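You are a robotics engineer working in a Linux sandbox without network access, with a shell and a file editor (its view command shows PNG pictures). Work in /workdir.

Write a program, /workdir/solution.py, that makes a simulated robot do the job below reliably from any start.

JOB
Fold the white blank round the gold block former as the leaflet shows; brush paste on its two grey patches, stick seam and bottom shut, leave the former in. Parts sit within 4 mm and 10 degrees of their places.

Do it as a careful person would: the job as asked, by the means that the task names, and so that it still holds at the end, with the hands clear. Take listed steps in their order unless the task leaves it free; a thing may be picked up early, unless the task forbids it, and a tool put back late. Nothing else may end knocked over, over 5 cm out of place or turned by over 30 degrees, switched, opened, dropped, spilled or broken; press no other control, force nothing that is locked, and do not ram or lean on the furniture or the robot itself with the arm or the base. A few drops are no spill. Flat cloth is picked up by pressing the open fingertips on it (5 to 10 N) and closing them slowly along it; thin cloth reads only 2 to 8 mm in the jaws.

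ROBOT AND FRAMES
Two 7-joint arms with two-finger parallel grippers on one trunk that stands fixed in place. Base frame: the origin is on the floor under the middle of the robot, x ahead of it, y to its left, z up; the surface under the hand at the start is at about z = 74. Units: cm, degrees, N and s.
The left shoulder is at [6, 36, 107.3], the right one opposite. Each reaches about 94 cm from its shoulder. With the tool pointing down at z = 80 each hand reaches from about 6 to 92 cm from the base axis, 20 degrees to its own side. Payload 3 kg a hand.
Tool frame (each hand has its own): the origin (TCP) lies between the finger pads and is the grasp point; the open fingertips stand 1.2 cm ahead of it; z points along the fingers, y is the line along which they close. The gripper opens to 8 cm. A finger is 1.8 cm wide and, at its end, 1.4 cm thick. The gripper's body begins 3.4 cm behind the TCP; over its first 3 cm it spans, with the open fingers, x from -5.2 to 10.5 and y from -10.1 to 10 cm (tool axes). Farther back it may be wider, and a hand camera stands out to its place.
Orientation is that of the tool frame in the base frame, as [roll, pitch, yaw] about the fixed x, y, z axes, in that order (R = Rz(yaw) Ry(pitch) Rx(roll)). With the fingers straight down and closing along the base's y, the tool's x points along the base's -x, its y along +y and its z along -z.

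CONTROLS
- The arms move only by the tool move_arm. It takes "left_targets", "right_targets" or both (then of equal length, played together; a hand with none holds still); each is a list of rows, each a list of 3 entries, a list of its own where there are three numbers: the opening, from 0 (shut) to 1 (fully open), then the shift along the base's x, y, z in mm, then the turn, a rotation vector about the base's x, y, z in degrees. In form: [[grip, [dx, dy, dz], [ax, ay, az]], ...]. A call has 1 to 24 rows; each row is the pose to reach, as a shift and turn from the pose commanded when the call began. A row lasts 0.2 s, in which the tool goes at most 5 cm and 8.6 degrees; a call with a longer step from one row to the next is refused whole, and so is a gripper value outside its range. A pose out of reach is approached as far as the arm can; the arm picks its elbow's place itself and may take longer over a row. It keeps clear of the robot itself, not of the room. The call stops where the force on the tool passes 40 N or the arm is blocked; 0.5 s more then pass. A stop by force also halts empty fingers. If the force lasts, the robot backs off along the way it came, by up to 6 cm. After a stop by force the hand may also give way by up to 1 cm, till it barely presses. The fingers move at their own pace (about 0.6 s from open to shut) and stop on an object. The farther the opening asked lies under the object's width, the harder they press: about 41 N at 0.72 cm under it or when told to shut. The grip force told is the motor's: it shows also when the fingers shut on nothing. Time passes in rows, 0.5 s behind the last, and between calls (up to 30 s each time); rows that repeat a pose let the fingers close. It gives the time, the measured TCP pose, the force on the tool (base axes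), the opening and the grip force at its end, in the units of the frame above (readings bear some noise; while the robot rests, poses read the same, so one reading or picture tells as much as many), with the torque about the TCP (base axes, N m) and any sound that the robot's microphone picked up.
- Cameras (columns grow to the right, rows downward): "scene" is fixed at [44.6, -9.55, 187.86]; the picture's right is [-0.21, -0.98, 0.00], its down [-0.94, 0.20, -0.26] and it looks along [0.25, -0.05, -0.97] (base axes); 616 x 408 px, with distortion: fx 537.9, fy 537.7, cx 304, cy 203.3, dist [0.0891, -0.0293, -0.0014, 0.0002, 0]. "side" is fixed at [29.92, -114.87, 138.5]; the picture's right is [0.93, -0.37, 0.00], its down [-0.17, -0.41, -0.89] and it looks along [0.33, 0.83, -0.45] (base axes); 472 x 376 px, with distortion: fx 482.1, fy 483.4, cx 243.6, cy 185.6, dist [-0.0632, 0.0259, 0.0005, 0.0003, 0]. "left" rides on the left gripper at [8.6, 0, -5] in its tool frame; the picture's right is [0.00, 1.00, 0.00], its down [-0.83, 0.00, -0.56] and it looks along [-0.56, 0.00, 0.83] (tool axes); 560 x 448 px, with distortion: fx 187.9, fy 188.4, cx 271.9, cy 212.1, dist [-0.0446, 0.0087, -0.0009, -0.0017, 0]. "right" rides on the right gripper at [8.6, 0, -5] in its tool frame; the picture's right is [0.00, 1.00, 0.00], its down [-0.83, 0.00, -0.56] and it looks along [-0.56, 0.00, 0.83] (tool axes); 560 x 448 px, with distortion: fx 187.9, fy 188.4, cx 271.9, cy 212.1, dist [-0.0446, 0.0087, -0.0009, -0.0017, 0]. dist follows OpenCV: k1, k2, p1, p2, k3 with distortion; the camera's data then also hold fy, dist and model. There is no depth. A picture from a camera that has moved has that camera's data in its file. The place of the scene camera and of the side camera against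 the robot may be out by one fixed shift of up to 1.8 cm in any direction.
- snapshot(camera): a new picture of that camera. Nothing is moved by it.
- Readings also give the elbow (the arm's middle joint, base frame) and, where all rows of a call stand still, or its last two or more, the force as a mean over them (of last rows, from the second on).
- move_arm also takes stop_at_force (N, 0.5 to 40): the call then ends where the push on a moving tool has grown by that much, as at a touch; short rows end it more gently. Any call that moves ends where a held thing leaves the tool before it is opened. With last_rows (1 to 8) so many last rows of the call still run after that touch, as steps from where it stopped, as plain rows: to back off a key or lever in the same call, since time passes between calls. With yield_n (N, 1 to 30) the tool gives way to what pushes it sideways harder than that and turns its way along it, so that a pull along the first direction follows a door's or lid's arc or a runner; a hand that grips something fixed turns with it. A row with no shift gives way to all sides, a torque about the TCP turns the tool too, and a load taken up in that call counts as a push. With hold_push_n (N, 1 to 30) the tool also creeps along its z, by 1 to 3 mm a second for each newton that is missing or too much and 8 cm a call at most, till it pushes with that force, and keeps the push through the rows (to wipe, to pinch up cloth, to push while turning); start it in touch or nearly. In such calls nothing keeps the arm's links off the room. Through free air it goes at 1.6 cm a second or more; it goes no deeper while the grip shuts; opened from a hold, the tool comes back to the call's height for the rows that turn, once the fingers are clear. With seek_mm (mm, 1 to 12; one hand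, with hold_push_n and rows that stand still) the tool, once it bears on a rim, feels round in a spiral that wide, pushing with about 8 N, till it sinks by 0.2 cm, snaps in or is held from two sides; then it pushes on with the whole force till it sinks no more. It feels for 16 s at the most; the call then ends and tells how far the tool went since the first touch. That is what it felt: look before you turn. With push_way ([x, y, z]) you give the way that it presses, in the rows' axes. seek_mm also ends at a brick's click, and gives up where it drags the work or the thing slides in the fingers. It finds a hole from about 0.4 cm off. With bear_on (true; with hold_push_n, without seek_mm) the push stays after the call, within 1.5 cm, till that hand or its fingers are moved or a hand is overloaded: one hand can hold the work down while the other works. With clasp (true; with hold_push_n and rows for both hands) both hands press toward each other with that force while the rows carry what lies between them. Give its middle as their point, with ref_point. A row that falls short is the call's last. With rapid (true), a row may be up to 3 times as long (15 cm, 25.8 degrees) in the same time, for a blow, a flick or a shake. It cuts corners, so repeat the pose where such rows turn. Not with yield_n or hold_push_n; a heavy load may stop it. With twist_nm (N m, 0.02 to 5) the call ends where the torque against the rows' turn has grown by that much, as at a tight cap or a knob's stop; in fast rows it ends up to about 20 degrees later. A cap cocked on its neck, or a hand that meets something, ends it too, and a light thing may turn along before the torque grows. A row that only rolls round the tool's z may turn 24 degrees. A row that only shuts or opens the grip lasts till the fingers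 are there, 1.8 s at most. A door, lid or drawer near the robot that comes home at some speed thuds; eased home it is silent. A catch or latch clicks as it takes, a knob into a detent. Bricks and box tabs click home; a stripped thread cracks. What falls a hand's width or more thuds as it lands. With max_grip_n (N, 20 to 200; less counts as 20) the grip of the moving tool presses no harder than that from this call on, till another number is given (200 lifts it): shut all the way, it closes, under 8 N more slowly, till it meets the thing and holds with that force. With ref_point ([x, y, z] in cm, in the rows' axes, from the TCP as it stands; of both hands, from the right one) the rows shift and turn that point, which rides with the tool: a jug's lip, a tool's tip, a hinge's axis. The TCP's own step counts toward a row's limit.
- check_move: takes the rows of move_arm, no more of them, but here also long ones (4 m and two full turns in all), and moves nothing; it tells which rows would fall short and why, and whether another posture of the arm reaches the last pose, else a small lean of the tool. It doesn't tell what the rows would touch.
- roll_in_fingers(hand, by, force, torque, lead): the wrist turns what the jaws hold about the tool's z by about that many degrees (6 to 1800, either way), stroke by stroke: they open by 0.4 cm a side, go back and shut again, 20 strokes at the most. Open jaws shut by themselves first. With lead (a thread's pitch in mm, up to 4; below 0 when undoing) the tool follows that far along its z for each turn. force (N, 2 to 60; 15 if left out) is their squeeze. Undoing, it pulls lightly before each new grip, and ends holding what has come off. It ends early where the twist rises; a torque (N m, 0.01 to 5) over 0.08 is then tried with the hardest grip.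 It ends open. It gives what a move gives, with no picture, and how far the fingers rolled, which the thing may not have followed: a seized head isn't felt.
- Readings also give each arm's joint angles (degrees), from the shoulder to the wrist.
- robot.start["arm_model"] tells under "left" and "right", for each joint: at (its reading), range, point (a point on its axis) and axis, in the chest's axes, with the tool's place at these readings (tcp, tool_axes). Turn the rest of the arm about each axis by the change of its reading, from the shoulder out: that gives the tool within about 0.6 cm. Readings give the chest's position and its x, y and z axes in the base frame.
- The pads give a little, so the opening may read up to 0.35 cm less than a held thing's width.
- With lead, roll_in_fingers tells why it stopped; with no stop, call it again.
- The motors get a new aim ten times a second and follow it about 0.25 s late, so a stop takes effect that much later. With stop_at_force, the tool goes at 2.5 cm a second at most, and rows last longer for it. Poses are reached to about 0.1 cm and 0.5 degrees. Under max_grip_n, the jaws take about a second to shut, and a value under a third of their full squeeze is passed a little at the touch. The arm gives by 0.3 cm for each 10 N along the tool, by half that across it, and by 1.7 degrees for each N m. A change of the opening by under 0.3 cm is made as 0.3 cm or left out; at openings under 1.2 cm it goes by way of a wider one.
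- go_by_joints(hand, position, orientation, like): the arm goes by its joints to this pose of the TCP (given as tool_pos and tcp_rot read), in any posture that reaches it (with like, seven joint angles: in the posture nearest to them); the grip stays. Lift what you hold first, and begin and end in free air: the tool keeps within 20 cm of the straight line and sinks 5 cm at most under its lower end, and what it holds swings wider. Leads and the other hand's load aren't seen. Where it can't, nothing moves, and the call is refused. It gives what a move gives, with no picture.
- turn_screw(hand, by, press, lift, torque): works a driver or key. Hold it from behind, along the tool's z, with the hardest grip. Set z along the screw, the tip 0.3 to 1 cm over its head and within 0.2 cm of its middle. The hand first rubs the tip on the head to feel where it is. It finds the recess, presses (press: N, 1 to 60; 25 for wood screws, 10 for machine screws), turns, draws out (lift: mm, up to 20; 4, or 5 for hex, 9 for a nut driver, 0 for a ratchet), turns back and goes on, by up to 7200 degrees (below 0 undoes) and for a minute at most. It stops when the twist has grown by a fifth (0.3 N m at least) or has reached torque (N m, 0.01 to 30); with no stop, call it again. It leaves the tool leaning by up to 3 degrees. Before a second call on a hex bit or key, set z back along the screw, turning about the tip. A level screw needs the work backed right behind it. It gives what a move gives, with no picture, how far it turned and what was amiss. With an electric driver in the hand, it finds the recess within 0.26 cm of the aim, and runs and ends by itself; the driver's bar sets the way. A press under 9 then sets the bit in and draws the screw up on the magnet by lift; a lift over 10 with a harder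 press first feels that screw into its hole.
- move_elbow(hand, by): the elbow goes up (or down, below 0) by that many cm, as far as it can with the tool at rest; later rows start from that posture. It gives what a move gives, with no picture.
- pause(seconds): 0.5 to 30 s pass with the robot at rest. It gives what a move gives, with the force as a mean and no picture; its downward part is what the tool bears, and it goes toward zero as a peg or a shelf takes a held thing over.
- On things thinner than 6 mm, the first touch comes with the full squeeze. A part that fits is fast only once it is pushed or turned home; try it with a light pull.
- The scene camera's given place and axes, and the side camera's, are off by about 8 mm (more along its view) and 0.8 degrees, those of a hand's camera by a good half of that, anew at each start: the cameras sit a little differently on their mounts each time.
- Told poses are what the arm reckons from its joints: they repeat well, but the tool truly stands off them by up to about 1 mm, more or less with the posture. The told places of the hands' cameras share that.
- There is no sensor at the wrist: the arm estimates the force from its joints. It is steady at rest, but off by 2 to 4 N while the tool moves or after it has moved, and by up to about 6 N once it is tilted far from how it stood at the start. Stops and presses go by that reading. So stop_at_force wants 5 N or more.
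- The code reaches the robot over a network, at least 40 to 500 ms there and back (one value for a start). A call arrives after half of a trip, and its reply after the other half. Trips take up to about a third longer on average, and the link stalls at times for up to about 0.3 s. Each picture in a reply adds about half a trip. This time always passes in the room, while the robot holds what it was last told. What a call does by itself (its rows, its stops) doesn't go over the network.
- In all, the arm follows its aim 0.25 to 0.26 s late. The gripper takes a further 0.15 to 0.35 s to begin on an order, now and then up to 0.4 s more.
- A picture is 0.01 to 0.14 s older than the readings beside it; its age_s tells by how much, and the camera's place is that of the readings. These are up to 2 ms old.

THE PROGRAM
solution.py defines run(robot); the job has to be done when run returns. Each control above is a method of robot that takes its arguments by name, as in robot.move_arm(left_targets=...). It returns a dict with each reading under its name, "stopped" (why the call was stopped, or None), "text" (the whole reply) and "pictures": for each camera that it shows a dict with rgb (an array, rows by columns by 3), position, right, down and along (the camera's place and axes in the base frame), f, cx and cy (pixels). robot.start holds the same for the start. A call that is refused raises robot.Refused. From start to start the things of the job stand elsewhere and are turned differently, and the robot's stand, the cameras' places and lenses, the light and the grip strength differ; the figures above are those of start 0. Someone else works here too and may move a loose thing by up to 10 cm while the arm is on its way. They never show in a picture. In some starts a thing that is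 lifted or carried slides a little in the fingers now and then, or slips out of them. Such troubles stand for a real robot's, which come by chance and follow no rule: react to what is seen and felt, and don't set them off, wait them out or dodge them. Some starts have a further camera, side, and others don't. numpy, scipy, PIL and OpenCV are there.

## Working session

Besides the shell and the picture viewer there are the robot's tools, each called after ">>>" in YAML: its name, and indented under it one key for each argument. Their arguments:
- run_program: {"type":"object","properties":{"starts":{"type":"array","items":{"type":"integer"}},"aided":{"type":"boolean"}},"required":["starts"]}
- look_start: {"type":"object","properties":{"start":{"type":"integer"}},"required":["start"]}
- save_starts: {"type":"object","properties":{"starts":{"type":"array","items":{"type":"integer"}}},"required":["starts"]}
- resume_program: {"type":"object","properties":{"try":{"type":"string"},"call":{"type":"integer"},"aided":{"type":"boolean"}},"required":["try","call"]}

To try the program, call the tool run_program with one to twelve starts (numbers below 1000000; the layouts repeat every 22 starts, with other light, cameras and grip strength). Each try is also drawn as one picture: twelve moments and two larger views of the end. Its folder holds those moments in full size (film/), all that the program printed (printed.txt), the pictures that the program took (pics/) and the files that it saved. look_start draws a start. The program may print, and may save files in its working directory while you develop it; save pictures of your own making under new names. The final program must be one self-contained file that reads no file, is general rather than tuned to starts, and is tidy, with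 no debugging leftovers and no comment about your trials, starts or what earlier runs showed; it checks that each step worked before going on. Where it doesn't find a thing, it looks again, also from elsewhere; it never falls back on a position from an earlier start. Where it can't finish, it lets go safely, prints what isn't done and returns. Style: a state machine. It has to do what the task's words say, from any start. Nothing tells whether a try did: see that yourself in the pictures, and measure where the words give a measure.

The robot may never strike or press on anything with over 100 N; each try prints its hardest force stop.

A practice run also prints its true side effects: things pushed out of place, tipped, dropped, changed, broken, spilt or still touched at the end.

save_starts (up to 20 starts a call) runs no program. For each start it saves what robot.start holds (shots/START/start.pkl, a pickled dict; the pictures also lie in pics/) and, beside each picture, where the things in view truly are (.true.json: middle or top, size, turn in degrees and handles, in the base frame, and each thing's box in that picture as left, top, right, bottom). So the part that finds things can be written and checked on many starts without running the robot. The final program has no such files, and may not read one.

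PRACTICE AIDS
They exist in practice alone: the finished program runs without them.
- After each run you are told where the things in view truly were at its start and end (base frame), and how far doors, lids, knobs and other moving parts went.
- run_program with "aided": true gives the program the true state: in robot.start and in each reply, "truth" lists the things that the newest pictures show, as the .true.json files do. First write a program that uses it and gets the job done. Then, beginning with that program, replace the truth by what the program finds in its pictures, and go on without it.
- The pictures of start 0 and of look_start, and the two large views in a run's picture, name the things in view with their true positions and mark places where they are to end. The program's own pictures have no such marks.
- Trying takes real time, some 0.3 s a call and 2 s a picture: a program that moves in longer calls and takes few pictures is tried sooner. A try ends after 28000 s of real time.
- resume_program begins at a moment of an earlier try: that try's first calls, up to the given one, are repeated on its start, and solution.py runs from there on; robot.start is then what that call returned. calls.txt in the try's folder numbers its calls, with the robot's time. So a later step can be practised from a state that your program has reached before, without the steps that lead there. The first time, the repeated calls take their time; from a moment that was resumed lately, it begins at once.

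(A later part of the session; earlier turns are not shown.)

```bash
cd /workdir; ls; wc -l src/*; cat build.sh; ls runs | tail -5
```

```text
bak
build.sh
dev
pics
runs
shots
solution.py
src
start0
   87 src/a_geometry.py
  129 src/b_models.py
  311 src/c_vision.py
  202 src/d_arms.py
  222 src/e_layout.py
  297 src/f_job.py
  176 src/g_paste.py
  232 src/h_fold.py
    4 src/y_main.py
   64 src/z_debug.py
 1724 total
cd /workdir; if [ "$1" = final ]; then cat src/[a-y]_*.py > solution.py; else cat src/[a-z]_*.py > solution.py; fi; python3 -m py_compile solution.py; rm -rf __pycache__
050_start46
050_start50
050_start52
050_start53
050_start54
```

```bash
cd /workdir; cat src/a_geometry.py src/b_models.py src/c_vision.py
```

```text
from collections import Counter
from itertools import combinations

import cv2
import numpy as np
from scipy import ndimage
from scipy.spatial.transform import Rotation

# ---------------------------------------------------------------- geometry

TABLE = 74.0
HANDS = ('left', 'right')


def sind(a):
    return np.sin(np.radians(a))


def cosd(a):
    return np.cos(np.radians(a))


def wrap(a):
    return (a + 180) % 360 - 180


def near(a, ref):
    """The angle equal to a, modulo a full turn, that lies nearest to ref."""
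    return ref + wrap(a - ref)


def norm(v):
    return np.linalg.norm(v, axis=-1)


def rx(a):
    return np.array([[1, 0, 0], [0, cosd(a), -sind(a)], [0, sind(a), cosd(a)]])


def ry(a):
    return np.array([[cosd(a), 0, sind(a)], [0, 1, 0], [-sind(a), 0, cosd(a)]])


def rz(a):
    return np.array([[cosd(a), -sind(a), 0], [sind(a), cosd(a), 0], [0, 0, 1]])


def tool(az, tilt=0, roll=0):
    """Tool axes: camera toward azimuth az, fingers down but leaning to az by tilt, to az + 90 by roll."""
    return rz(az) @ ry(-tilt) @ rx(roll + 180)


def tool_angles(axes):
    """The inverse of tool."""
    az, pitch, roll = Rotation.from_matrix(axes @ rx(180)).as_euler('ZYX', degrees=True)
    return np.array([az, -pitch, roll])


class Frame:
    """A place on the table: origin and yaw."""

    def __init__(self, x, y, yaw):
        self.xy, self.yaw = np.array([x, y], float), yaw

    def __call__(self, points):
        return np.asarray(points, float) @ rz(self.yaw).T + np.r_[self.xy, TABLE]

    def local(self, points):
        return (np.asarray(points, float) - np.r_[self.xy, TABLE]) @ rz(self.yaw)

    def moved(self, x, y, turn=0):
        return Frame(*self((x, y, 0))[:2], self.yaw + turn)

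    def offset(self, other):
        """Where another frame lies in this one: x, y, turn."""
        return np.r_[self.local(other((0, 0, 0)))[:2], wrap(other.yaw - self.yaw)]

    def pose(self, point, az, tilt=0, at=(0, 0, 0), bank=0):
        """The hand pose [x, y, z, az, tilt, roll] that puts the tool's point `at` on a point of this frame.

        bank turns the hand about the frame's x.
        """
        axes = rz(self.yaw) @ rx(bank) @ tool(az, tilt)
        return np.r_[self(point) - axes @ at, tool_angles(axes)]


BASE = Frame(0, 0, 0)


# ---------------------------------------------------------------- models of the things
#
# A model is a list of (kind, corners) with flat, convex faces. The blank's frame has its origin in
# the middle of the back panel's bottom crease, x toward the front panel and y toward the open end.
# The former's frame lies under its middle, y toward the red band.

WOOD, PLAIN, PAPER, GOLD, BLUE, MARK = range(6)
HALF, LENGTH, HEIGHT = 5.0, 16.25, 5.66
HOME, FORMER_HALF, BRIDGE = 10.3, 10.0, 2.6
CAP, SHANK, HANDLE = 2.2, 5.2, 1.73
CREASES = ('right', 'front', 'left', 'seam', 'right_tuck', 'left_tuck', 'inner', 'outer')
PATCHES = ('seam', 'bottom')
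OPEN = np.array([3.6, 8.1, 11, 22, 24, 24, 21.5, 25.5])


def rectangle(x0, x1, y0, y1, z=0.0):
    return np.array([[x0, y0, z], [x1, y0, z], [x1, y1, z], [x0, y1, z]], float)


def prism(kind, side, top, foot):
    low = top * [1, 1, 0] + [0, 0, foot]
    return [(kind, top)] + [(side, np.array([top[i - 1], top[i], low[i], low[i - 1]])) for i in range(len(top))]


def disc(radius, z, n=16):
    a = np.arange(n) * 360 / n
    return np.c_[radius * cosd(a), radius * sind(a), np.full(n, z)]


def panel_axes(angles):
    """Origin and axes of the back, right side, front, left side and seam flap."""
    back = (np.array([0, 0, 0.04]), np.eye(3))
    chain = [back]
    for sign, width, a, b in ((1, 5.63, *angles[:2]), (-1, 5.49, *angles[2:4])):
        origin, axes = back[0] + [sign * HALF, 0, 0], ry(-sign * a)
        chain += [(origin, axes), (origin + axes @ [sign * width, 0, 0], ry(-sign * (a + b)))]
    return chain


def flap_axes(panel, x, y, angle):
    return panel[0] + panel[1] @ [x, y, 0], panel[1] @ rx(-angle)


def on(part, points):
    return part[0] + np.asarray(points, float) @ part[1].T


def blank_model(angles=OPEN):
    back, right, front, left, seam = panel_axes(angles)
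    faces = [(PAPER, on(back, rectangle(-HALF, HALF, 0, LENGTH))),
             (PAPER, on(right, rectangle(0, 5.63, 0.26, LENGTH))),
             (PAPER, on(front, rectangle(0, 9.88, 0.13, LENGTH))),
             (PAPER, on(left, rectangle(-5.49, 0, 0.26, LENGTH))),
             (PAPER, on(seam, [[0, 0.5, 0], [0, LENGTH, 0], [-2.78, LENGTH, 0], [-2.78, 1.5, 0]])),
             (MARK, on(front, rectangle(7.6, 9.38, 1.75, 15.3, 0.02)))]
    flaps = ((right, 2.81, 0.26, 2.65, 1.15, 3.36), (left, -2.75, 0.26, 2.65, 1.15, 3.36),
             (front, 4.95, 0.13, 4.95, 2.4, 3.97), (back, 0, 0, 5, 2.4, 4.18))
    for (panel, x, y, foot, tip, length), angle in zip(flaps, angles[4:]):
        flap = flap_axes(panel, x, y, angle)
        faces.append((PAPER, on(flap, [[-foot, 0, 0], [foot, 0, 0], [tip, -length, 0], [-tip, -length, 0]])))
    return faces + [(MARK, on(flap, rectangle(-1.95, 1.95, -3.67, -2.15, 0.02)))]


BAND = rectangle(-4.9, 4.9, 7.28, 8.58, 5.31)


def former_model(_=None):
    marks = (rectangle(1.28, 4.05, -3.22, 3.22, 5.31), rectangle(-4.05, -1.28, -3.22, 3.22, 5.31), BAND)
    return prism(GOLD, PLAIN, rectangle(-4.9, 4.9, -FORMER_HALF, FORMER_HALF, 5.3), 0) + [(MARK, m) for m in marks]


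def pot_model(_=None):
    return (prism(PLAIN, PLAIN, disc(2.7, 5, 8), 0) + prism(BLUE, BLUE, disc(2.2, 6.6), 6.2)
            + prism(PLAIN, PLAIN, disc(0.9, 12.4, 8), 6.6))


def open_pot_model(_=None):
    return prism(PAPER, PAPER, disc(2.85, 4.7), 0.1) + prism(PAPER, PAPER, disc(2.1, 6.2), 4.7)


def brush_model(how):
    """The brush points along x; `how` is its cap's height, and its tip's rise in tens of degrees."""
    faces = (prism(BLUE, BLUE, disc(CAP, 0.2), -0.2) + [(BLUE, disc(CAP, -0.2))] + [(GOLD, disc(HANDLE / 2, -6, 8))]
             + prism(GOLD, GOLD, disc(HANDLE / 2, -0.2, 8), -6) + prism(PLAIN, PLAIN, disc(0.55, SHANK, 6), 0.2))
    return [(kind, corners @ ry(90 - 10 * how[1]).T + [0, 0, how[0]]) for kind, corners in faces]


class Thing:
    """A model with its state (x, y, yaw and its own angles), the angles expected and the doubt in them."""

    def __init__(self, name, model, kind, angles=()):
        self.name, self.model, self.kind = name, model, kind
        self.round = model in (pot_model, open_pot_model)
        self.state = np.r_[0.0, 0.0, 0.0, angles]
        self.angles = np.array(angles, float)
        self.doubt = np.full(len(angles), 1.5)

    @property
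    def frame(self):
        return Frame(*self.state[:3])

    def put(self, frame):
        self.state[:3] = *frame.xy, frame.yaw

    def faces(self):
        return [(kind, self.frame(corners)) for kind, corners in self.model(self.state[3:])]

    def corners(self, state):
        return Frame(*state[:3])(np.vstack([corners for _, corners in self.model(state[3:])]))


class Brush(Thing):
    def __init__(self):
        super().__init__('brush', brush_model, BLUE, (0, 0))

    @property
    def cap(self):
        return self.frame((0, 0, self.state[3]))

    @property
    def axis(self):
        """The way from the cap to the tip."""
        return rz(self.state[2]) @ ry(-10 * self.state[4])[:, 0]

    def place(self, cap, yaw, rise):
        self.angles = np.array([cap[2] - TABLE, rise / 10])
        self.state = np.r_[cap[:2], yaw, self.angles]


# ---------------------------------------------------------------- vision

# The mix of red, green and blue that grows on stepping onto each kind from a lower one.
TELL = np.array([[0, 0, 0], [0, 0, 0], [0, 0, 1], [0, 1, -1], [-1, 0, 1], [0, -1, 0]], float)
CELL = 0.5
GRID_X, GRID_Y = np.meshgrid(np.arange(20, 115, CELL), np.arange(-75, 55, CELL), indexing='ij')


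def cell(xy):
    """Index into the table grid."""
    index = np.rint((np.asarray(xy)[..., :2] - [GRID_X[0, 0], GRID_Y[0, 0]]) / CELL).astype(int)
    return tuple(np.moveaxis(np.clip(index, 0, np.array(GRID_X.shape) - 1), -1, 0))


def cast(faces, origin, rays):
    """Kind of the first face that each ray meets, and how many ray lengths away it is."""
    kinds, depths = np.full(len(rays), WOOD), np.full(len(rays), np.inf)
    for kind, corners in faces:
        normal = np.cross(corners[1] - corners[0], corners[2] - corners[1])
        depth = (corners[0] - origin) @ normal / (rays @ normal + 1e-12)
        inward = np.cross(normal, np.roll(corners, -1, 0) - corners)
        inside = ((origin + depth[:, None] * rays) @ inward.T >= (corners * inward).sum(1)).all(1)
        hit = inside & (depth > 0) & (depth < depths)
        kinds[hit], depths[hit] = kind, depth[hit]
    return kinds, depths


class Eye:
    """What is known of a hand camera: its colour gains and how it sits off its told place."""

    def __init__(self):
        self.gains = None
        self.mount = np.zeros(6)
        self.calibrated = False


class View:
    """One picture of a hand camera, sorted into kinds by colour."""

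    def __init__(self, picture, eye):
        self.eye = eye
        self.position = np.array(picture['position'], float)
        self.axes = np.array([picture[k] for k in ('right', 'down', 'along')], float)
        self.focal = np.array([picture['f'], picture.get('fy', picture['f'])])
        self.centre = np.array([picture['cx'], picture['cy']])
        self.dist = picture.get('dist', [0] * 5)
        self.rgb = picture['rgb'].astype(np.float32)
        self.last_row = self.centre[1] + 0.24 * self.focal[1]
        if eye.gains is None:
            eye.gains = self.balance()
        self.rgb = np.minimum(self.rgb * eye.gains, 255 * eye.gains.min()).astype(np.float32)
        self.light = 128 * (self.rgb / 128) ** 2.2
        r, g, b = np.moveaxis(np.log(cv2.GaussianBlur(self.rgb, (0, 0), 0.8) + 2), -1, 0)
        u, v = r - g, g - b
        self.masks = {WOOD: (u > 0.14) & (u < 0.8) & (u - v > 0.02) & (g < np.log(150)),
                      PAPER: (abs(u) < 0.16) & (abs(v) < 0.2) & (g > np.log(105)),
                      GOLD: (v - u > 0.29) & (u < 0.33) & (u > -0.1),
                      BLUE: b - r > 0.35}

    def balance(self):
        """Gains that give the table top its own colour."""
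        pixels = self.rgb[:int(self.last_row):3, ::3].reshape(-1, 3) + 2
        u, v = np.log(pixels[:, 0] / pixels[:, 1]), np.log(pixels[:, 1] / pixels[:, 2])
        wood = (u > 0.2) & (u > v)
        if wood.mean() < 0.05:
            return np.ones(3)
        return np.exp([0.42 - np.median(u[wood]), 0, np.median(v[wood]) - 0.23])

    def local(self, points, mount=None):
        mount = self.eye.mount if mount is None else mount
        p = (points - self.position) @ self.axes.T - mount[:3]
        return p + np.cross(np.radians(mount[3:]), p)

    @property
    def origin(self):
        return self.position + self.eye.mount[:3] @ self.axes

    def project(self, points, mount=None):
        p = self.local(points, mount)
        x, y = np.moveaxis(p[..., :2] / np.maximum(p[..., 2:], 1e-3), -1, 0)
        k1, k2, p1, p2, k3 = self.dist
        r2 = x * x + y * y
        radial = 1 + r2 * (k1 + r2 * (k2 + r2 * k3))
        bent = np.stack([x * radial + 2 * p1 * x * y + p2 * (r2 + 2 * x * x),
                         y * radial + 2 * p2 * x * y + p1 * (r2 + 2 * y * y)], -1)
        return np.where(r2[..., None] < 6, bent * self.focal + self.centre, -1e3)

    def shows(self, pixels):
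        """Whether pixels lie in the picture and clear of the hand's own fingers."""
        return ((pixels > 3) & (pixels < [self.rgb.shape[1] - 4, self.last_row])).all(-1)

    def sample(self, image, pixels):
        flat = pixels.astype(np.float32).reshape(len(pixels), -1, 2)
        values = cv2.remap(image.astype(np.float32), flat, None, cv2.INTER_LINEAR, borderMode=cv2.BORDER_REPLICATE)
        return values.reshape(pixels.shape[:-1] + image.shape[2:])

    def share(self, kind, points):
        """How far each point looks like a kind, 0 to 1; NaN where it is out of view."""
        pixels = self.project(points)
        return np.where(self.shows(pixels), self.sample(self.masks[kind], pixels), np.nan)

    def plan(self, kind, height=0.0):
        """The same over the table grid, at a height above the table."""
        return self.share(kind, np.dstack([GRID_X, GRID_Y, np.full(GRID_X.shape, TABLE + height)]))

    def caps(self):
        """The ray to each blue patch, as long as it would be if the patch were the brush's cap."""
        matrix = np.array([[self.focal[0], 0, self.centre[0]], [0, self.focal[1], self.centre[1]], [0, 0, 1]])
        mask = self.masks[BLUE][:int(self.last_row)].astype(np.uint8)
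        found = []
        for contour in cv2.findContours(mask, cv2.RETR_EXTERNAL, cv2.CHAIN_APPROX_SIMPLE)[0]:
            if cv2.arcLength(contour, True) > 30:
                flat = cv2.undistortPoints(contour.astype(float), matrix, np.array(self.dist, float))[:, 0]
                rays = np.c_[flat, np.ones(len(flat))] @ self.axes
                rays /= norm(rays)[:, None]
                a, b = rays[list(np.unravel_index(np.argmin(rays @ rays.T), (len(rays),) * 2))]
                found.append((a + b) * CAP / norm(a - b))
        return found

    def edges(self, thing, others, reach):
        """Look for a thing's edges within `reach` cm of where they are expected.

        Gives the edge points as mixes of the model's corners, their normals in the picture, the
        offsets along these at which edges were met, and which points had one.
        """
        own = thing.faces()
        corners = np.vstack([c for _, c in own])
        mixes, ways, first = [], [], 0
        for _, face in own:
            for i in range(len(face)):
                a, b = first + i, first + (i + 1) % len(face)
                n = int(np.ceil(norm(corners[b] - corners[a]) / 0.8))
                t = (np.arange(n) + 0.5) / n
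                mix = np.zeros((n, len(corners)))
                mix[:, a], mix[:, b] = 1 - t, t
                mixes.append(mix)
                ways.append(np.tile(corners[b] - corners[a], (n, 1)))
            first += len(face)
        mix, way = np.vstack(mixes), np.vstack(ways)
        points = mix @ corners
        rays = points - self.origin
        across = np.cross(rays, way)
        across *= (1.5 * norm(rays) / self.focal[0] / (norm(across) + 1e-9))[:, None]
        faces = own + [f for other in others for f in other.faces()]
        ahead, behind = (cast(faces, self.origin, rays + s * across)[0] for s in (1, -1))
        kind = np.maximum(ahead, behind)
        just = [cast(faces, self.origin, rays + s * 0.02 * across) for s in (1, -1)]
        pixels = self.project(points)
        keep = ((ahead != behind) & (kind > PLAIN) & (just[0][0] == ahead) & (just[1][0] == behind)
                & (np.minimum(just[0][1], just[1][1]) > 0.997) & self.shows(pixels))
        if not keep.any():
            return mix[keep], np.zeros((0, 2)), np.zeros(0), np.zeros(0, bool)
        mix, points, pixels, kind = mix[keep], points[keep], pixels[keep], kind[keep]
        along = self.project(points + 0.001 * way[keep]) - pixels
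        along /= norm(along)[:, None] + 1e-12
        normal = along[:, ::-1] * [1, -1]
        onto = self.project(points + across[keep] * np.sign(ahead - behind)[keep, None]) - pixels
        normal *= np.sign((normal * onto).sum(1))[:, None]
        span = max(2.5, reach * self.focal[0] / np.median(norm(rays)))
        t = np.arange(-np.ceil(span) - 1, np.ceil(span) + 1.1, 0.5)
        line = pixels[:, None] + t[:, None] * normal[:, None]
        colours = np.mean([self.sample(self.light, line + s * along[:, None]) for s in (-1, 0, 1)], 0)
        profile = ndimage.gaussian_filter1d((colours * TELL[kind][:, None]).sum(-1), 1.5, order=1) * 2
        best = 2 + np.argmax((profile * np.exp(-0.5 * (t / span) ** 2))[:, 2:-2], 1)
        a, b, c = (profile[np.arange(len(best)), best + i] for i in (-1, 0, 1))
        shift = t[best] + 0.5 * np.clip(0.5 * (a - c) / np.minimum(a - 2 * b + c, -1e-6), -1, 1)
        return mix, normal, (pixels * normal).sum(1) + shift, b > 4


def fit(thing, views, others=(), reaches=(0.8, 0.4, 0.2), calibrate=False):
    """Lay a thing's model on its edges in the views; with calibrate, their camera's mount too.

    Gives, for each view, the share of the expected edge points that were met, and their number.
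    """
    eye, n = views[0].eye, len(thing.state)
    expected = np.r_[thing.state[:3], thing.angles, np.zeros(6)]
    spread = np.r_[5, 5, 20, thing.doubt, 0.3, 0.3, 0.6, [0.3] * 3]
    free = n + 6 * calibrate
    for reach in reaches:
        found = [view.edges(thing, others, reach) for view in views]
        met = np.concatenate([f[3] for f in found])

        def misses(p):
            corners, mount = thing.corners(p[:n]), p[n:] if calibrate else None
            return np.concatenate([(view.project(mix @ corners, mount) * normal).sum(1) - offset
                                   for view, (mix, normal, offset, _) in zip(views, found)])

        p = np.r_[thing.state, eye.mount]
        miss = misses(p)
        slope = np.array([misses(p + 0.01 * d) - miss for d in np.eye(n + 6)[:free]]).T / 0.01
        step = np.zeros(free)
        for scale in np.geomspace(0.6 + 5 * reach, 0.5 + reach, 6):
            weight = met / (1 + ((miss + slope @ step) / scale) ** 2) / scale ** 2
            step = -np.linalg.solve(slope.T * weight @ slope + np.diag(spread[:free] ** -2.0),
                                    slope.T * weight @ miss + ((p - expected) / spread ** 2)[:free])
        p[:free] += step
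        thing.state, eye.mount = p[:n], p[n:]
    close = abs(miss + slope @ step) < (1.0 if calibrate or eye.calibrated else 1.5)
    good = np.split(met & close, np.cumsum([len(f[3]) for f in found])[:-1])
    return np.array([g.sum() / max(len(g), 1) for g in good]), np.array([len(g) for g in good])


def mean_share(shares):
    """The mean over views of shares that may be out of view."""
    shares = np.array(shares)
    return (np.nansum(shares, 0) + 0.03) / (np.isfinite(shares).sum(0) + 0.1)


def candidates(thing, views, count=4):
    """The places on the table that look most like a thing: rows of x, y, yaw."""
    faces = thing.model(thing.angles)
    r = int(max(norm(corners[:, :2]).max() for _, corners in faces) / CELL) + 5
    x, y = np.mgrid[-r:r + 1, -r:r + 1] * CELL
    above = np.array([0, 0, 1e4])
    kinds, depths = cast(faces, above, np.c_[x.ravel(), y.ravel(), np.zeros(x.size)] - above)
    top = kinds.reshape(x.shape) == thing.kind
    gap, nearest = ndimage.distance_transform_edt(~top, return_indices=True)
    ring = (gap > 0) & (gap < 3.5)
    heights = ((1 - depths) * above[2]).reshape(x.shape)[tuple(nearest)]
    yaws = [0] if thing.round else np.arange(0, 360, 6)
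    turns = [cv2.getRotationMatrix2D((r, r), float(yaw), 1) for yaw in yaws]
    scores = 0
    for level in np.unique(heights[top] // 1):
        layer = heights // 1 == level
        plan = mean_share([view.plan(thing.kind, heights[layer & top].mean()) for view in views]).astype(np.float32)
        template = (layer * (top / top.sum() - ring / ring.sum())).astype(np.float32)
        scores = scores + np.array([cv2.filter2D(plan, -1, cv2.warpAffine(template, m, x.shape)) for m in turns])
    peaks = np.argwhere(scores == ndimage.maximum_filter(scores, 9, mode='wrap'))
    peaks = peaks[np.argsort(-scores[tuple(peaks.T)])[:count]]
    return [(GRID_X[i, j], GRID_Y[i, j], yaws[k]) for k, i, j in peaks]


def search(thing, views, others=(), guesses=()):
    """Find a thing at a guessed frame or anywhere else in the views. Gives the share of its edges that were met."""
    best, best_state = 0, thing.state.copy()
    for place in candidates(thing, views) + [(*frame.xy, frame.yaw) for frame in guesses]:
        thing.state = np.r_[place, thing.angles]
        for view in views:
            (share,), (number,) = fit(thing, [view], others, (2, 1.2, 0.6, 0.3))
            score = share * number / (number + 4)
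            if score > best:
                best, best_state = score, thing.state.copy()
    thing.state = best_state
    if thing.kind == GOLD:
        band = np.c_[np.linspace(-4, 4, 9), np.tile(BAND.mean(0)[1:], (9, 1))]
        gold = [np.mean(mean_share([view.share(GOLD, thing.frame(band * [1, s, 1])) for view in views]))
                for s in (1, -1)]
        if gold[0] > gold[1]:
            thing.put(thing.frame.moved(0, 0, 180))
    return best


def standing_out(view, lines):
    """How much the colour on each line of points differs from that on both sides of it."""
    aside = np.cross(lines[:, -1:] - lines[:, :1], lines - view.origin)
    aside *= 1.6 / norm(aside)[..., None]
    left, middle, right = (view.sample(view.rgb, view.project(lines + s * aside)) for s in (-1, 0, 1))
    return (np.minimum(norm(middle - left), norm(middle - right)) * view.shows(view.project(lines))).mean(1)


def search_brush(brush, views, others):
    """Find the brush, however it lies, by its cap and then its handle. Gives the share of its edges that were met."""
    yaws, rises = np.mgrid[0:360:6, -47:60:10].reshape(2, -1)
    axes = np.c_[cosd(yaws) * cosd(rises), sind(yaws) * cosd(rises), sind(rises)]
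    best, best_state, tried = 0, brush.state, []
    for (a, ray_a), (b, ray_b) in combinations([(view.origin, ray) for view in views for ray in view.caps()], 2):
        lengths = np.linalg.lstsq(np.c_[ray_a, -ray_b], b - a, rcond=None)[0]
        ends = np.array([a + lengths[0] * ray_a, b + lengths[1] * ray_b])
        cap = ends.mean(0)
        if (abs(lengths - 1).max() > 0.3 or norm(ends[0] - ends[1]) > 1.2 or not 1.2 < cap[2] - TABLE < 9
                or any(norm(cap - other) < 1 for other in tried)):
            continue
        tried.append(cap)
        lines = cap + axes[:, None] * np.r_[-5.5:-1.9:0.5, 2:4.1:0.5][:, None]
        contrast = sum(standing_out(view, lines) for view in views) * (lines[..., 2].min(1) > TABLE)
        i = np.argmax(contrast)
        for yaw, rise in ((yaws[i], rises[i]), (yaws[i] + 180, -rises[i])):
            brush.place(cap, yaw, rise)
            fit(brush, views, others, (1.2, 0.8, 0.5))
            brush.angles = brush.state[3:]
            shares, numbers = fit(brush, views, others, (0.5, 0.3, 0.2))
            score = shares @ numbers / (numbers.sum() + 10)
            if score > best:
                best, best_state = score, brush.state
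    brush.state = best_state
    return best


def bared(blank, view, creases, angle):
    """The share of table seen in the part of a view that the blank would hide only with these creases at an angle."""
    def drawn(angles):
        mask = np.zeros(view.rgb.shape[:2], np.uint8)
        for _, corners in blank.model(angles):
            cv2.fillConvexPoly(mask, np.rint(view.project(blank.frame(corners))).astype(np.int32), 1)
        return mask > 0
    angles = blank.state[3:]
    part = drawn(np.where(np.isin(CREASES, creases), angle, angles)) & ~drawn(angles)
    return view.masks[WOOD][part].sum() / max(part.sum(), 1)


def paste_cover(blank, view, patch):
    """The share of a grey patch's length that shows the paste, which is as light as the paper."""
    corners = [c for kind, c in blank.faces() if kind == MARK][PATCHES.index(patch)]
    across, along = sorted((corners[1] - corners[0], corners[3] - corners[0]), key=norm)
    line = corners.mean(0) + np.linspace(-0.4, 0.4, 25)[:, None] * along
    grey = view.rgb[..., 0]
    inside = view.sample(grey, view.project(line[:, None] + np.linspace(-0.25, 0.25, 7)[:, None] * across))
    beside = view.sample(grey, view.project(line[:, None] + np.array([[-0.7], [0.7]]) * across))
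    return np.mean(inside.max(1) > 0.88 * np.median(beside.max(1)))
```

```bash
cd /workdir; cat src/d_arms.py src/e_layout.py
```

```text
# ---------------------------------------------------------------- arms
#
# A hand pose is [x, y, z, az, tilt, roll]; openings are in cm.

SHOULDER = {'left': np.array([6, 36, 107.3]), 'right': np.array([6, -36, 107.3])}
PARK = {'left': (32, 46, 106, 180, 0, 0), 'right': (32, -42, 106, 180, 0, 0)}
OTHER = {'left': 'right', 'right': 'left'}
OUTWARD = {'left': 1, 'right': -1}
WRIST_RANGE = 158
ROW = 0.2
UP = np.eye(6)[2]


class Setback(Exception):
    """A step did not go as planned."""


def bearing(hand, point):
    dx, dy = np.asarray(point)[:2] - SHOULDER[hand][:2]
    return np.degrees(np.arctan2(dy, dx))


def mid_azimuth(hand, point, tilt=0):
    """The hand's azimuth at a point with its wrist in the middle of its range."""
    return bearing(hand, point) + 180 - (45 - max(tilt, 0) / 2) * OUTWARD[hand]


def spare_reach(hand, pose):
    """How much farther the arm could comfortably stretch at a pose."""
    axis = tool(*pose[3:])[:, 2]
    wrist = pose[:3] - 20.7 * axis - SHOULDER[hand]
    return 70.5 - np.hypot(wrist @ axis, norm(wrist - (wrist @ axis) * axis) - 8.8)


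def reachable(hand, pose):
    return spare_reach(hand, pose) > 0 and abs(wrap(pose[3] - mid_azimuth(hand, pose, pose[4]))) < WRIST_RANGE


def within_reach(hand, pose):
    """The pose, drawn back toward the shoulder as far as needed."""
    pose = np.array(pose, float)
    while spare_reach(hand, pose) < 2:
        pose[:2] -= cosd(bearing(hand, pose)), sind(bearing(hand, pose))
    return pose


def turn_between(a, b):
    return Rotation.from_matrix(tool(*b[3:]) @ tool(*a[3:]).T).as_rotvec(degrees=True)


class Path:
    """The rows that one hand is to play: poses, each with an opening."""

    def __init__(self, hand, pose, opening):
        self.hand, self.pose, self.opening, self.rows = hand, pose, opening, []

    def to(self, *goals, step=4.5, opening=None):
        """Go on through poses (or points) in rows of at most `step` cm and 8 degrees."""
        self.opening = self.opening if opening is None else opening
        for goal in goals:
            goal = np.r_[goal, self.pose[len(goal):]]
            middle = mid_azimuth(self.hand, goal, goal[4])
            goal[3] = near(goal[3], self.pose[3] if abs(wrap(goal[3] - self.pose[3])) < 15 else middle)
            way = goal - self.pose
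            turn = np.hypot(abs(way[3]) + abs(way[5]), way[4])
            n = max(1, int(np.ceil(max(norm(way[:3]) / step, turn / 8) - 1e-6)))
            self.rows += [(self.pose + way * i / n, self.opening) for i in range(1, n + 1)]
            self.pose = goal
        return self

    def by(self, shift, step=3.0):
        return self.to(self.pose[:3] + shift, step=step)

    def rise(self, height, step=3.0):
        """Go straight up to a height above the table, unless higher already."""
        return self.by((0, 0, max(0, TABLE + height - self.pose[2])), step)

    def stay(self, seconds=ROW, opening=None):
        return self.to(*[self.pose] * round(seconds / ROW), opening=opening)

    def after(self, other):
        """Stand still until another path has been played as far as it goes now."""
        return self.stay(ROW * (len(other.rows) - len(self.rows)))


class Arms:
    """Moves the hands to absolute poses and keeps the newest readings."""

    def __init__(self, robot):
        self.robot, self.reply = robot, robot.start
        self.pose = {h: np.array([0, 0, 0, mid_azimuth(h, self.reply[h + '_tool_pos']), 0, 0]) for h in HANDS}
        self.opening = {h: min(8.0, self.width(h)) for h in HANDS}
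        for hand in HANDS:
            self.sync(hand)

    @property
    def time(self):
        return self.reply['time']

    def width(self, hand):
        return self.reply[hand + '_width']

    def holds(self, hand):
        return self.opening[hand] == 0 and self.width(hand) > 0.15

    def force(self, hand):
        return np.array(self.reply[hand + '_wrist_force'])

    def measured(self, hand):
        axes = Rotation.from_euler('xyz', self.reply[hand + '_tcp_rot'], degrees=True).as_matrix()
        az, tilt, roll = tool_angles(axes)
        return np.r_[self.reply[hand + '_tool_pos'], near(az, self.pose[hand][3]), tilt, roll]

    def error(self, hand):
        """How far a hand stands off its commanded pose, in cm and in degrees."""
        measured = self.measured(hand)
        return np.array([norm((measured - self.pose[hand])[:3]), norm(turn_between(measured, self.pose[hand]))])

    def sync(self, hand):
        self.pose[hand] = self.measured(hand)

    def path(self, hand):
        return Path(hand, self.pose[hand], self.opening[hand])

    def play(self, *paths, **options):
        """Play paths together. Tells whether a stop at a touch, if asked for, ended them."""
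        total, done = max(len(path.rows) for path in paths), 0
        plan = {path.hand: path.stay(ROW * (total - len(path.rows))).rows for path in paths}
        while done < total:
            n = min(24, total - done)
            while any(abs(pose - self.pose[hand])[3:].sum() > 150
                      for hand, rows in plan.items() for pose, _ in rows[done:done + n]):
                n -= 1
            targets = {hand + '_targets': [[opening / 8, ((pose - self.pose[hand])[:3] * 10).tolist(),
                                            turn_between(self.pose[hand], pose).tolist()]
                                           for pose, opening in rows[done:done + n]]
                       for hand, rows in plan.items()}
            self.reply = self.robot.move_arm(**targets, **options)
            done += n
            for hand, rows in plan.items():
                self.pose[hand], self.opening[hand] = rows[done - 1]
            stopped = self.reply['stopped']
            if stopped or any((self.error(hand) > (1.5, 6)).any() for hand in plan):
                for hand in plan:
                    self.sync(hand)
                if stopped and 'stop_at_force' in options and 'left the tool' not in stopped:
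                    return True
                raise Setback('the move ended early: ' + (stopped or 'it fell short'))
        return False

    def settle(self, *paths):
        """Play paths through free air, and take out what the arms are off by at the end."""
        self.play(*paths)
        astray = [path for path in paths if (self.error(path.hand) > (0.07, 0.4)).any()]
        for path in astray:
            self.sync(path.hand)
        if astray:
            self.play(*[self.path(path.hand).to(path.pose).stay() for path in astray])

    def move(self, hand, *goals, step=4.5, opening=None, **options):
        return self.play(self.path(hand).to(*goals, step=step, opening=opening), **options)

    def shift(self, hand, by, step=3.0):
        self.play(self.path(hand).by(by, step))

    def rise(self, hand, height):
        if self.pose[hand][2] < TABLE + height - 0.1:
            self.play(self.path(hand).rise(height))

    def grip(self, hand, opening):
        self.play(self.path(hand).stay(0.8, opening))

    def touch(self, hand, by):
        """Creep along a shift until the hand meets something. Tells whether it did."""
        return self.play(self.path(hand).by(by, 0.12), stop_at_force=7)

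    def wait(self, seconds):
        self.reply = self.robot.pause(seconds=seconds)

    def travel(self, hand, pose):
        """Go to an upright pose, high over the table, and arrive with the elbow up and the wrist unwound."""
        pose, middle = np.array(pose, float), mid_azimuth(hand, pose)
        pose[3] = near(pose[3], middle)
        stretch = norm(pose[:3] - SHOULDER[hand]) - 55
        like = [-OUTWARD[hand] * bearing(hand, pose), 1.4 * stretch, 0, 124 - 1.9 * stretch, 0, 55,
                OUTWARD[hand] * (pose[3] - middle) - 45]
        orientation = Rotation.from_matrix(tool(*pose[3:])).as_euler('xyz', degrees=True)
        try:
            self.reply = self.robot.go_by_joints(hand=hand, position=pose[:3].tolist(), orientation=orientation.tolist(),
                                                 like=[float(angle) for angle in like])
        except self.robot.Refused:
            self.move(hand, pose)
        else:
            self.pose[hand] = pose
            self.sync(hand)

    def park(self, hand):
        if norm((self.pose[hand] - PARK[hand])[:3]) > 1:
            self.rise(hand, 22)
            self.travel(hand, PARK[hand])


# ---------------------------------------------------------------- room on the table

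GRASP = 4.65
SEAT = HOME + 0.15
CENTROID = np.array([3.8, 7, 0])
FOLD_YAW = 90
WALL_HAND, FRONT_HAND = 'right', 'left'
BRUSH_HAND = 'right'
SIDE = {WALL_HAND: -1, FRONT_HAND: 1}
# The fingertips' edges on the camera's side and on the other, in tool axes.
UPPER, LOWER = np.array([0.9, 0, 1.2]), np.array([-0.9, 0, 1.2])


def outline(corners, spacing=1.5):
    return np.vstack([np.linspace(a, b, int(norm(b - a) / spacing) + 1, endpoint=False)
                      for a, b in zip(corners, np.roll(corners, -1, 0))])


def hull(faces):
    points = np.vstack([corners for _, corners in faces])
    return points[cv2.convexHull(points[:, :2].astype(np.float32), returnPoints=False).ravel()]


def depth_inside(mask):
    return (ndimage.distance_transform_edt(mask) - ndimage.distance_transform_edt(~mask)) * CELL


def covered(corners):
    """The cells of the table grid under a convex outline."""
    mask = np.zeros(GRID_X.shape, np.uint8)
    cv2.fillConvexPoly(mask, np.array(cell(corners)[::-1], np.int32).T.copy(), 1)
    return mask > 0


def shadow(thing, view):
    """The cells that a thing hides from a view."""
    rays = thing.corners(thing.state) - view.origin
    return covered(hull([(WOOD, view.origin + rays * (TABLE - view.origin[2]) / rays[:, 2:])]))


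BLANK_RIM = outline(hull(blank_model()))
FORMER_RIM = outline(hull(former_model()))
LOADED_RIM = np.vstack([BLANK_RIM, FORMER_RIM + [0, HOME, 0]])
BACK_RIM = outline(rectangle(-HALF, HALF, 0, LENGTH))
BRUSH_RIM = outline(rectangle(-7, 6, -3, 3))
LIFTING_AREA = np.mgrid[-17:4:8j, -11:11:9j, 0:1].reshape(3, -1).T
FINGERS_AREA = np.vstack([BLANK_RIM, outline(rectangle(-23, 25, 3, 9)), outline(rectangle(-14, 14, -12, 0))])
HANDS_AREA = np.mgrid[-22:22:15j, -14:17:10j, 0:1].reshape(3, -1).T
WRISTS_AREA = np.mgrid[-18:18:13j, -21:-14:4j, 0:1].reshape(3, -1).T


def holding(frame, side, lift=0.0):
    """The pose that holds a former standing at a frame; side says which end the camera is over."""
    return frame.pose((0, 0, GRASP + lift), 90 * side)


def pinching(frame, side, lift=0.0):
    """The pose that holds a brush, lying at a frame, by the top of its cap."""
    return frame.pose((0, 0, CAP + 2.45 + lift), 90 * side)


def lifting(frame):
    """The pose that takes a brush, lying at a frame, by its handle."""
    return frame.pose((-3.4, 0, 1.6), 180, -18)


def finger(frame, hand, point, tilt=45, az=0, at=UPPER, edge=0.0, bank=0):
    """The pose that puts a fingertip on a point of the blank's frame, each hand from its own side.

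    az turns the hand to come from the bag's bottom; edge is how far the touching point lies
    from the tool's middle, along the jaws' line toward the open end.
    """
    if hand == WALL_HAND:
        return frame.pose(point, az, tilt, at + [0, -edge, 0], bank)
    return frame.pose(point, 180 - az, tilt, at + [0, edge, 0], bank)


def tucking(frame, hand, x, y, z=3.1, tilt=55):
    """The pose that brings one finger of the open hand to the tuck on its side."""
    return finger(frame, hand, (SIDE[hand] * x, y, z), tilt, 42, edge=5.35)


def sides(hand, *frames):
    """The ways in which a hand can hold a former at all of these frames."""
    return [side for side in (1, -1) if all(reachable(hand, holding(frame, side)) for frame in frames)]


def between(a, b, n):
    """n frames on the straight way from frame a to frame b, turning about the blank's centroid."""
    start, end = a(CENTROID)[:2], b(CENTROID)[:2]
    return [about(start + (end - start) * t, a.yaw + (b.yaw - a.yaw) * t) for t in np.arange(1, n + 1) / n]


def about(centroid, yaw):
    return Frame(*(centroid - (rz(yaw) @ CENTROID)[:2]), yaw)


def crowding(clearances, wanted):
    return np.sum(np.maximum(0, wanted - np.asarray(clearances)) ** 2)


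class Layout:
    """Where the table is bare, not counting the blank and the former, and what follows from that."""

    def __init__(self, views, blank, former, pot):
        self.blank, self.former, self.pot = blank, former, pot
        bare, taken, hidden = (np.zeros(GRID_X.shape, bool) for _ in range(3))
        for view in views:
            behind = ndimage.binary_dilation(shadow(blank, view) | shadow(former, view), iterations=4)
            wood = view.plan(WOOD)
            bare |= wood > 0.5 if view.eye.calibrated else ndimage.binary_erosion(wood > 0.5, iterations=3)
            taken |= (wood <= 0.5) & ~behind
            hidden |= behind
        bare |= hidden & ~taken
        bare = ndimage.binary_opening(ndimage.binary_closing(bare, iterations=2), iterations=3)
        pieces, _ = ndimage.label(bare)
        bare = pieces == pieces[cell(blank.frame(CENTROID))]
        bare &= ~covered(pot.frame(disc(3, 0)))
        before_edge = (np.cumsum(bare, 0) == 0) & bare.any(0)
        self.table, self.room = depth_inside(bare), depth_inside(bare | before_edge)
        spots = [Frame(x, y, FOLD_YAW) for x in range(50, 63) for y in range(-7, 8)]
        self.site = min(spots, key=self.site_cost)

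    def clearance(self, frame, rim, things=()):
        """How far a rim at a frame stays from whatever is on the table, the given things included."""
        points = frame(rim)
        gaps = [self.room[cell(points)].min()]
        for thing in things:
            edge = hull(thing.faces())[:, :2].astype(np.float32)
            gaps += [-cv2.pointPolygonTest(edge, (float(x), float(y)), True) for x, y, _ in points]
        return min(gaps)

    def support(self, frame, rim):
        return self.table[cell(frame(rim))].min()

    def site_cost(self, site):
        """The fingers need bare table, the hands like it, and the arm on the pot's side wants room."""
        beside_pot = -site.local(self.pot.frame((0, 0, 0)))[0]
        margins = [spare_reach(hand, tucking(site, hand, 4, -1)) for hand in HANDS]
        margins += [self.support(site, BACK_RIM), self.clearance(site, FINGERS_AREA)]
        gaps = self.clearance(site, HANDS_AREA), self.clearance(site, WRISTS_AREA)
        return (4 * crowding(margins, 2) + 0.1 * crowding(gaps, 3) + 0.5 * crowding(beside_pot, 34)
                + 0.3 * norm(site.xy - (56, -1)))

    def at_site(self, frame, slack=1.0):
        return abs(wrap(frame.yaw - FOLD_YAW)) < 5 * slack and norm(frame.xy - self.site.xy) < 2 * slack

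    def loadable(self, frame, margin=0.0):
        """Whether the right hand can set the former on a blank that lies at a frame."""
        seat = frame.moved(0, HOME)
        return (spare_reach('right', holding(seat, 1)) > margin
                and self.clearance(seat, FORMER_RIM[FORMER_RIM[:, 1] > 5]) > 1.2 + margin)

    def blank_shift(self):
        """The easiest slide that makes the blank loadable."""
        frame = self.blank.frame
        shifts = [r * np.array([cosd(a), sind(a)]) for r in range(3, 19, 2) for a in range(0, 360, 15)]

        def cost(shift):
            way = [Frame(*(frame.xy + shift * t), frame.yaw) for t in (0.25, 0.5, 0.75, 1)]
            gaps = [self.clearance(f, BLANK_RIM, [self.former]) for f in way]
            return norm(shift) + 4 * crowding(gaps, 2) + 500 * (not self.loadable(way[-1], 2))
        return min(shifts, key=cost)

    def former_spot(self, cost, turns=(0,)):
        """The cheapest place for the former, clear of the rest, from which it can go on."""
        frame = self.former.frame
        spots = [Frame(x, y, frame.yaw + turn) for x in range(38, 80, 3) for y in range(-25, 25, 3) for turn in turns]
        best, best_cost = None, 400
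        for spot, least in sorted(((s, norm(frame.offset(s) * [1, 1, 0.1])) for s in spots), key=lambda pair: pair[1]):
            if least < best_cost:
                total = least + cost(spot) + 4 * crowding(
                    [self.clearance(spot, FORMER_RIM, [self.blank]), self.support(spot, FORMER_RIM) + 2], 3)
                if total < best_cost:
                    best, best_cost = spot, total
        if best is None:
            raise Setback('there is no room for the former')
        return best

    def lift_cost(self, frame):
        """How awkward it is to take a brush that lies at a frame by its handle."""
        pose = lifting(frame)
        from_shoulder = norm((pose - 20 * tool(*pose[3:])[:, 2] @ np.eye(3, 6))[:2] - SHOULDER[BRUSH_HAND][:2])
        if not reachable(BRUSH_HAND, pose) or from_shoulder < 30:
            return 500
        return 4 * crowding(self.clearance(frame, LIFTING_AREA, [self.blank, self.former, self.pot]), 1)

    def brush_spot(self, frame, hand, side):
        """Cost and frame of the best place to lay down a brush that now lies at a frame."""
        def cost(spot):
            if not reachable(hand, pinching(spot, side)):
                return 1000
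            return (norm(spot.xy - frame.xy) + 5 * max(self.lift_cost(spot.moved(0, 0, turn)) for turn in (-12, 12))
                    + 20 * crowding(self.support(spot, BRUSH_RIM), 4))
        spots = [Frame(x, y, yaw) for x in range(44, 77, 4) for y in range(-36, 9, 4) for yaw in (0, 45, 90, 135, 180, 315)]
        return min(((cost(spot), spot) for spot in spots), key=lambda pair: pair[0])

    def drag_way(self, side):
        """Cost and frames of the best way to the site for the blank under the held former.

        It slides to a roomy place, turns there as far as the wrist allows and slides on.
        """
        start = self.blank.frame
        first, last = (holding(f.moved(0, HOME), side) for f in (start, self.site))
        az = near(first[3], mid_azimuth('right', first))
        limits = mid_azimuth('right', last) + np.array([-1, 1]) * (WRIST_RANGE - 6) - az
        needed = wrap(FOLD_YAW - start.yaw)
        turn, left_over = min(((np.clip(t, *limits), abs(t - np.clip(t, *limits)))
                               for t in (needed, needed - 360 * np.sign(needed))), key=lambda pair: pair[1])
        end = about(self.site(CENTROID)[:2], start.yaw + turn)
        options = []
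        for pivot in self.site(CENTROID)[:2] + np.mgrid[-3:16:3, -15:10:3].reshape(2, -1).T:
            before, after = about(pivot, start.yaw), about(pivot, end.yaw)
            lengths = norm(before.xy - start.xy), norm(end.xy - after.xy)
            way = (between(start, before, int(lengths[0] / 2) + 1) + between(before, after, int(abs(turn) / 6) + 1)
                   + between(after, end, int(lengths[1] / 2) + 1))
            gaps = [min(self.clearance(f, LOADED_RIM), self.support(f, BACK_RIM) + 3) for f in way]
            options.append((crowding(gaps, 4) + 0.3 * sum(lengths), way))
        cost, way = min(options, key=lambda option: option[0])
        return cost + 0.05 * abs(turn) + 20 * (left_over > 3), way
```

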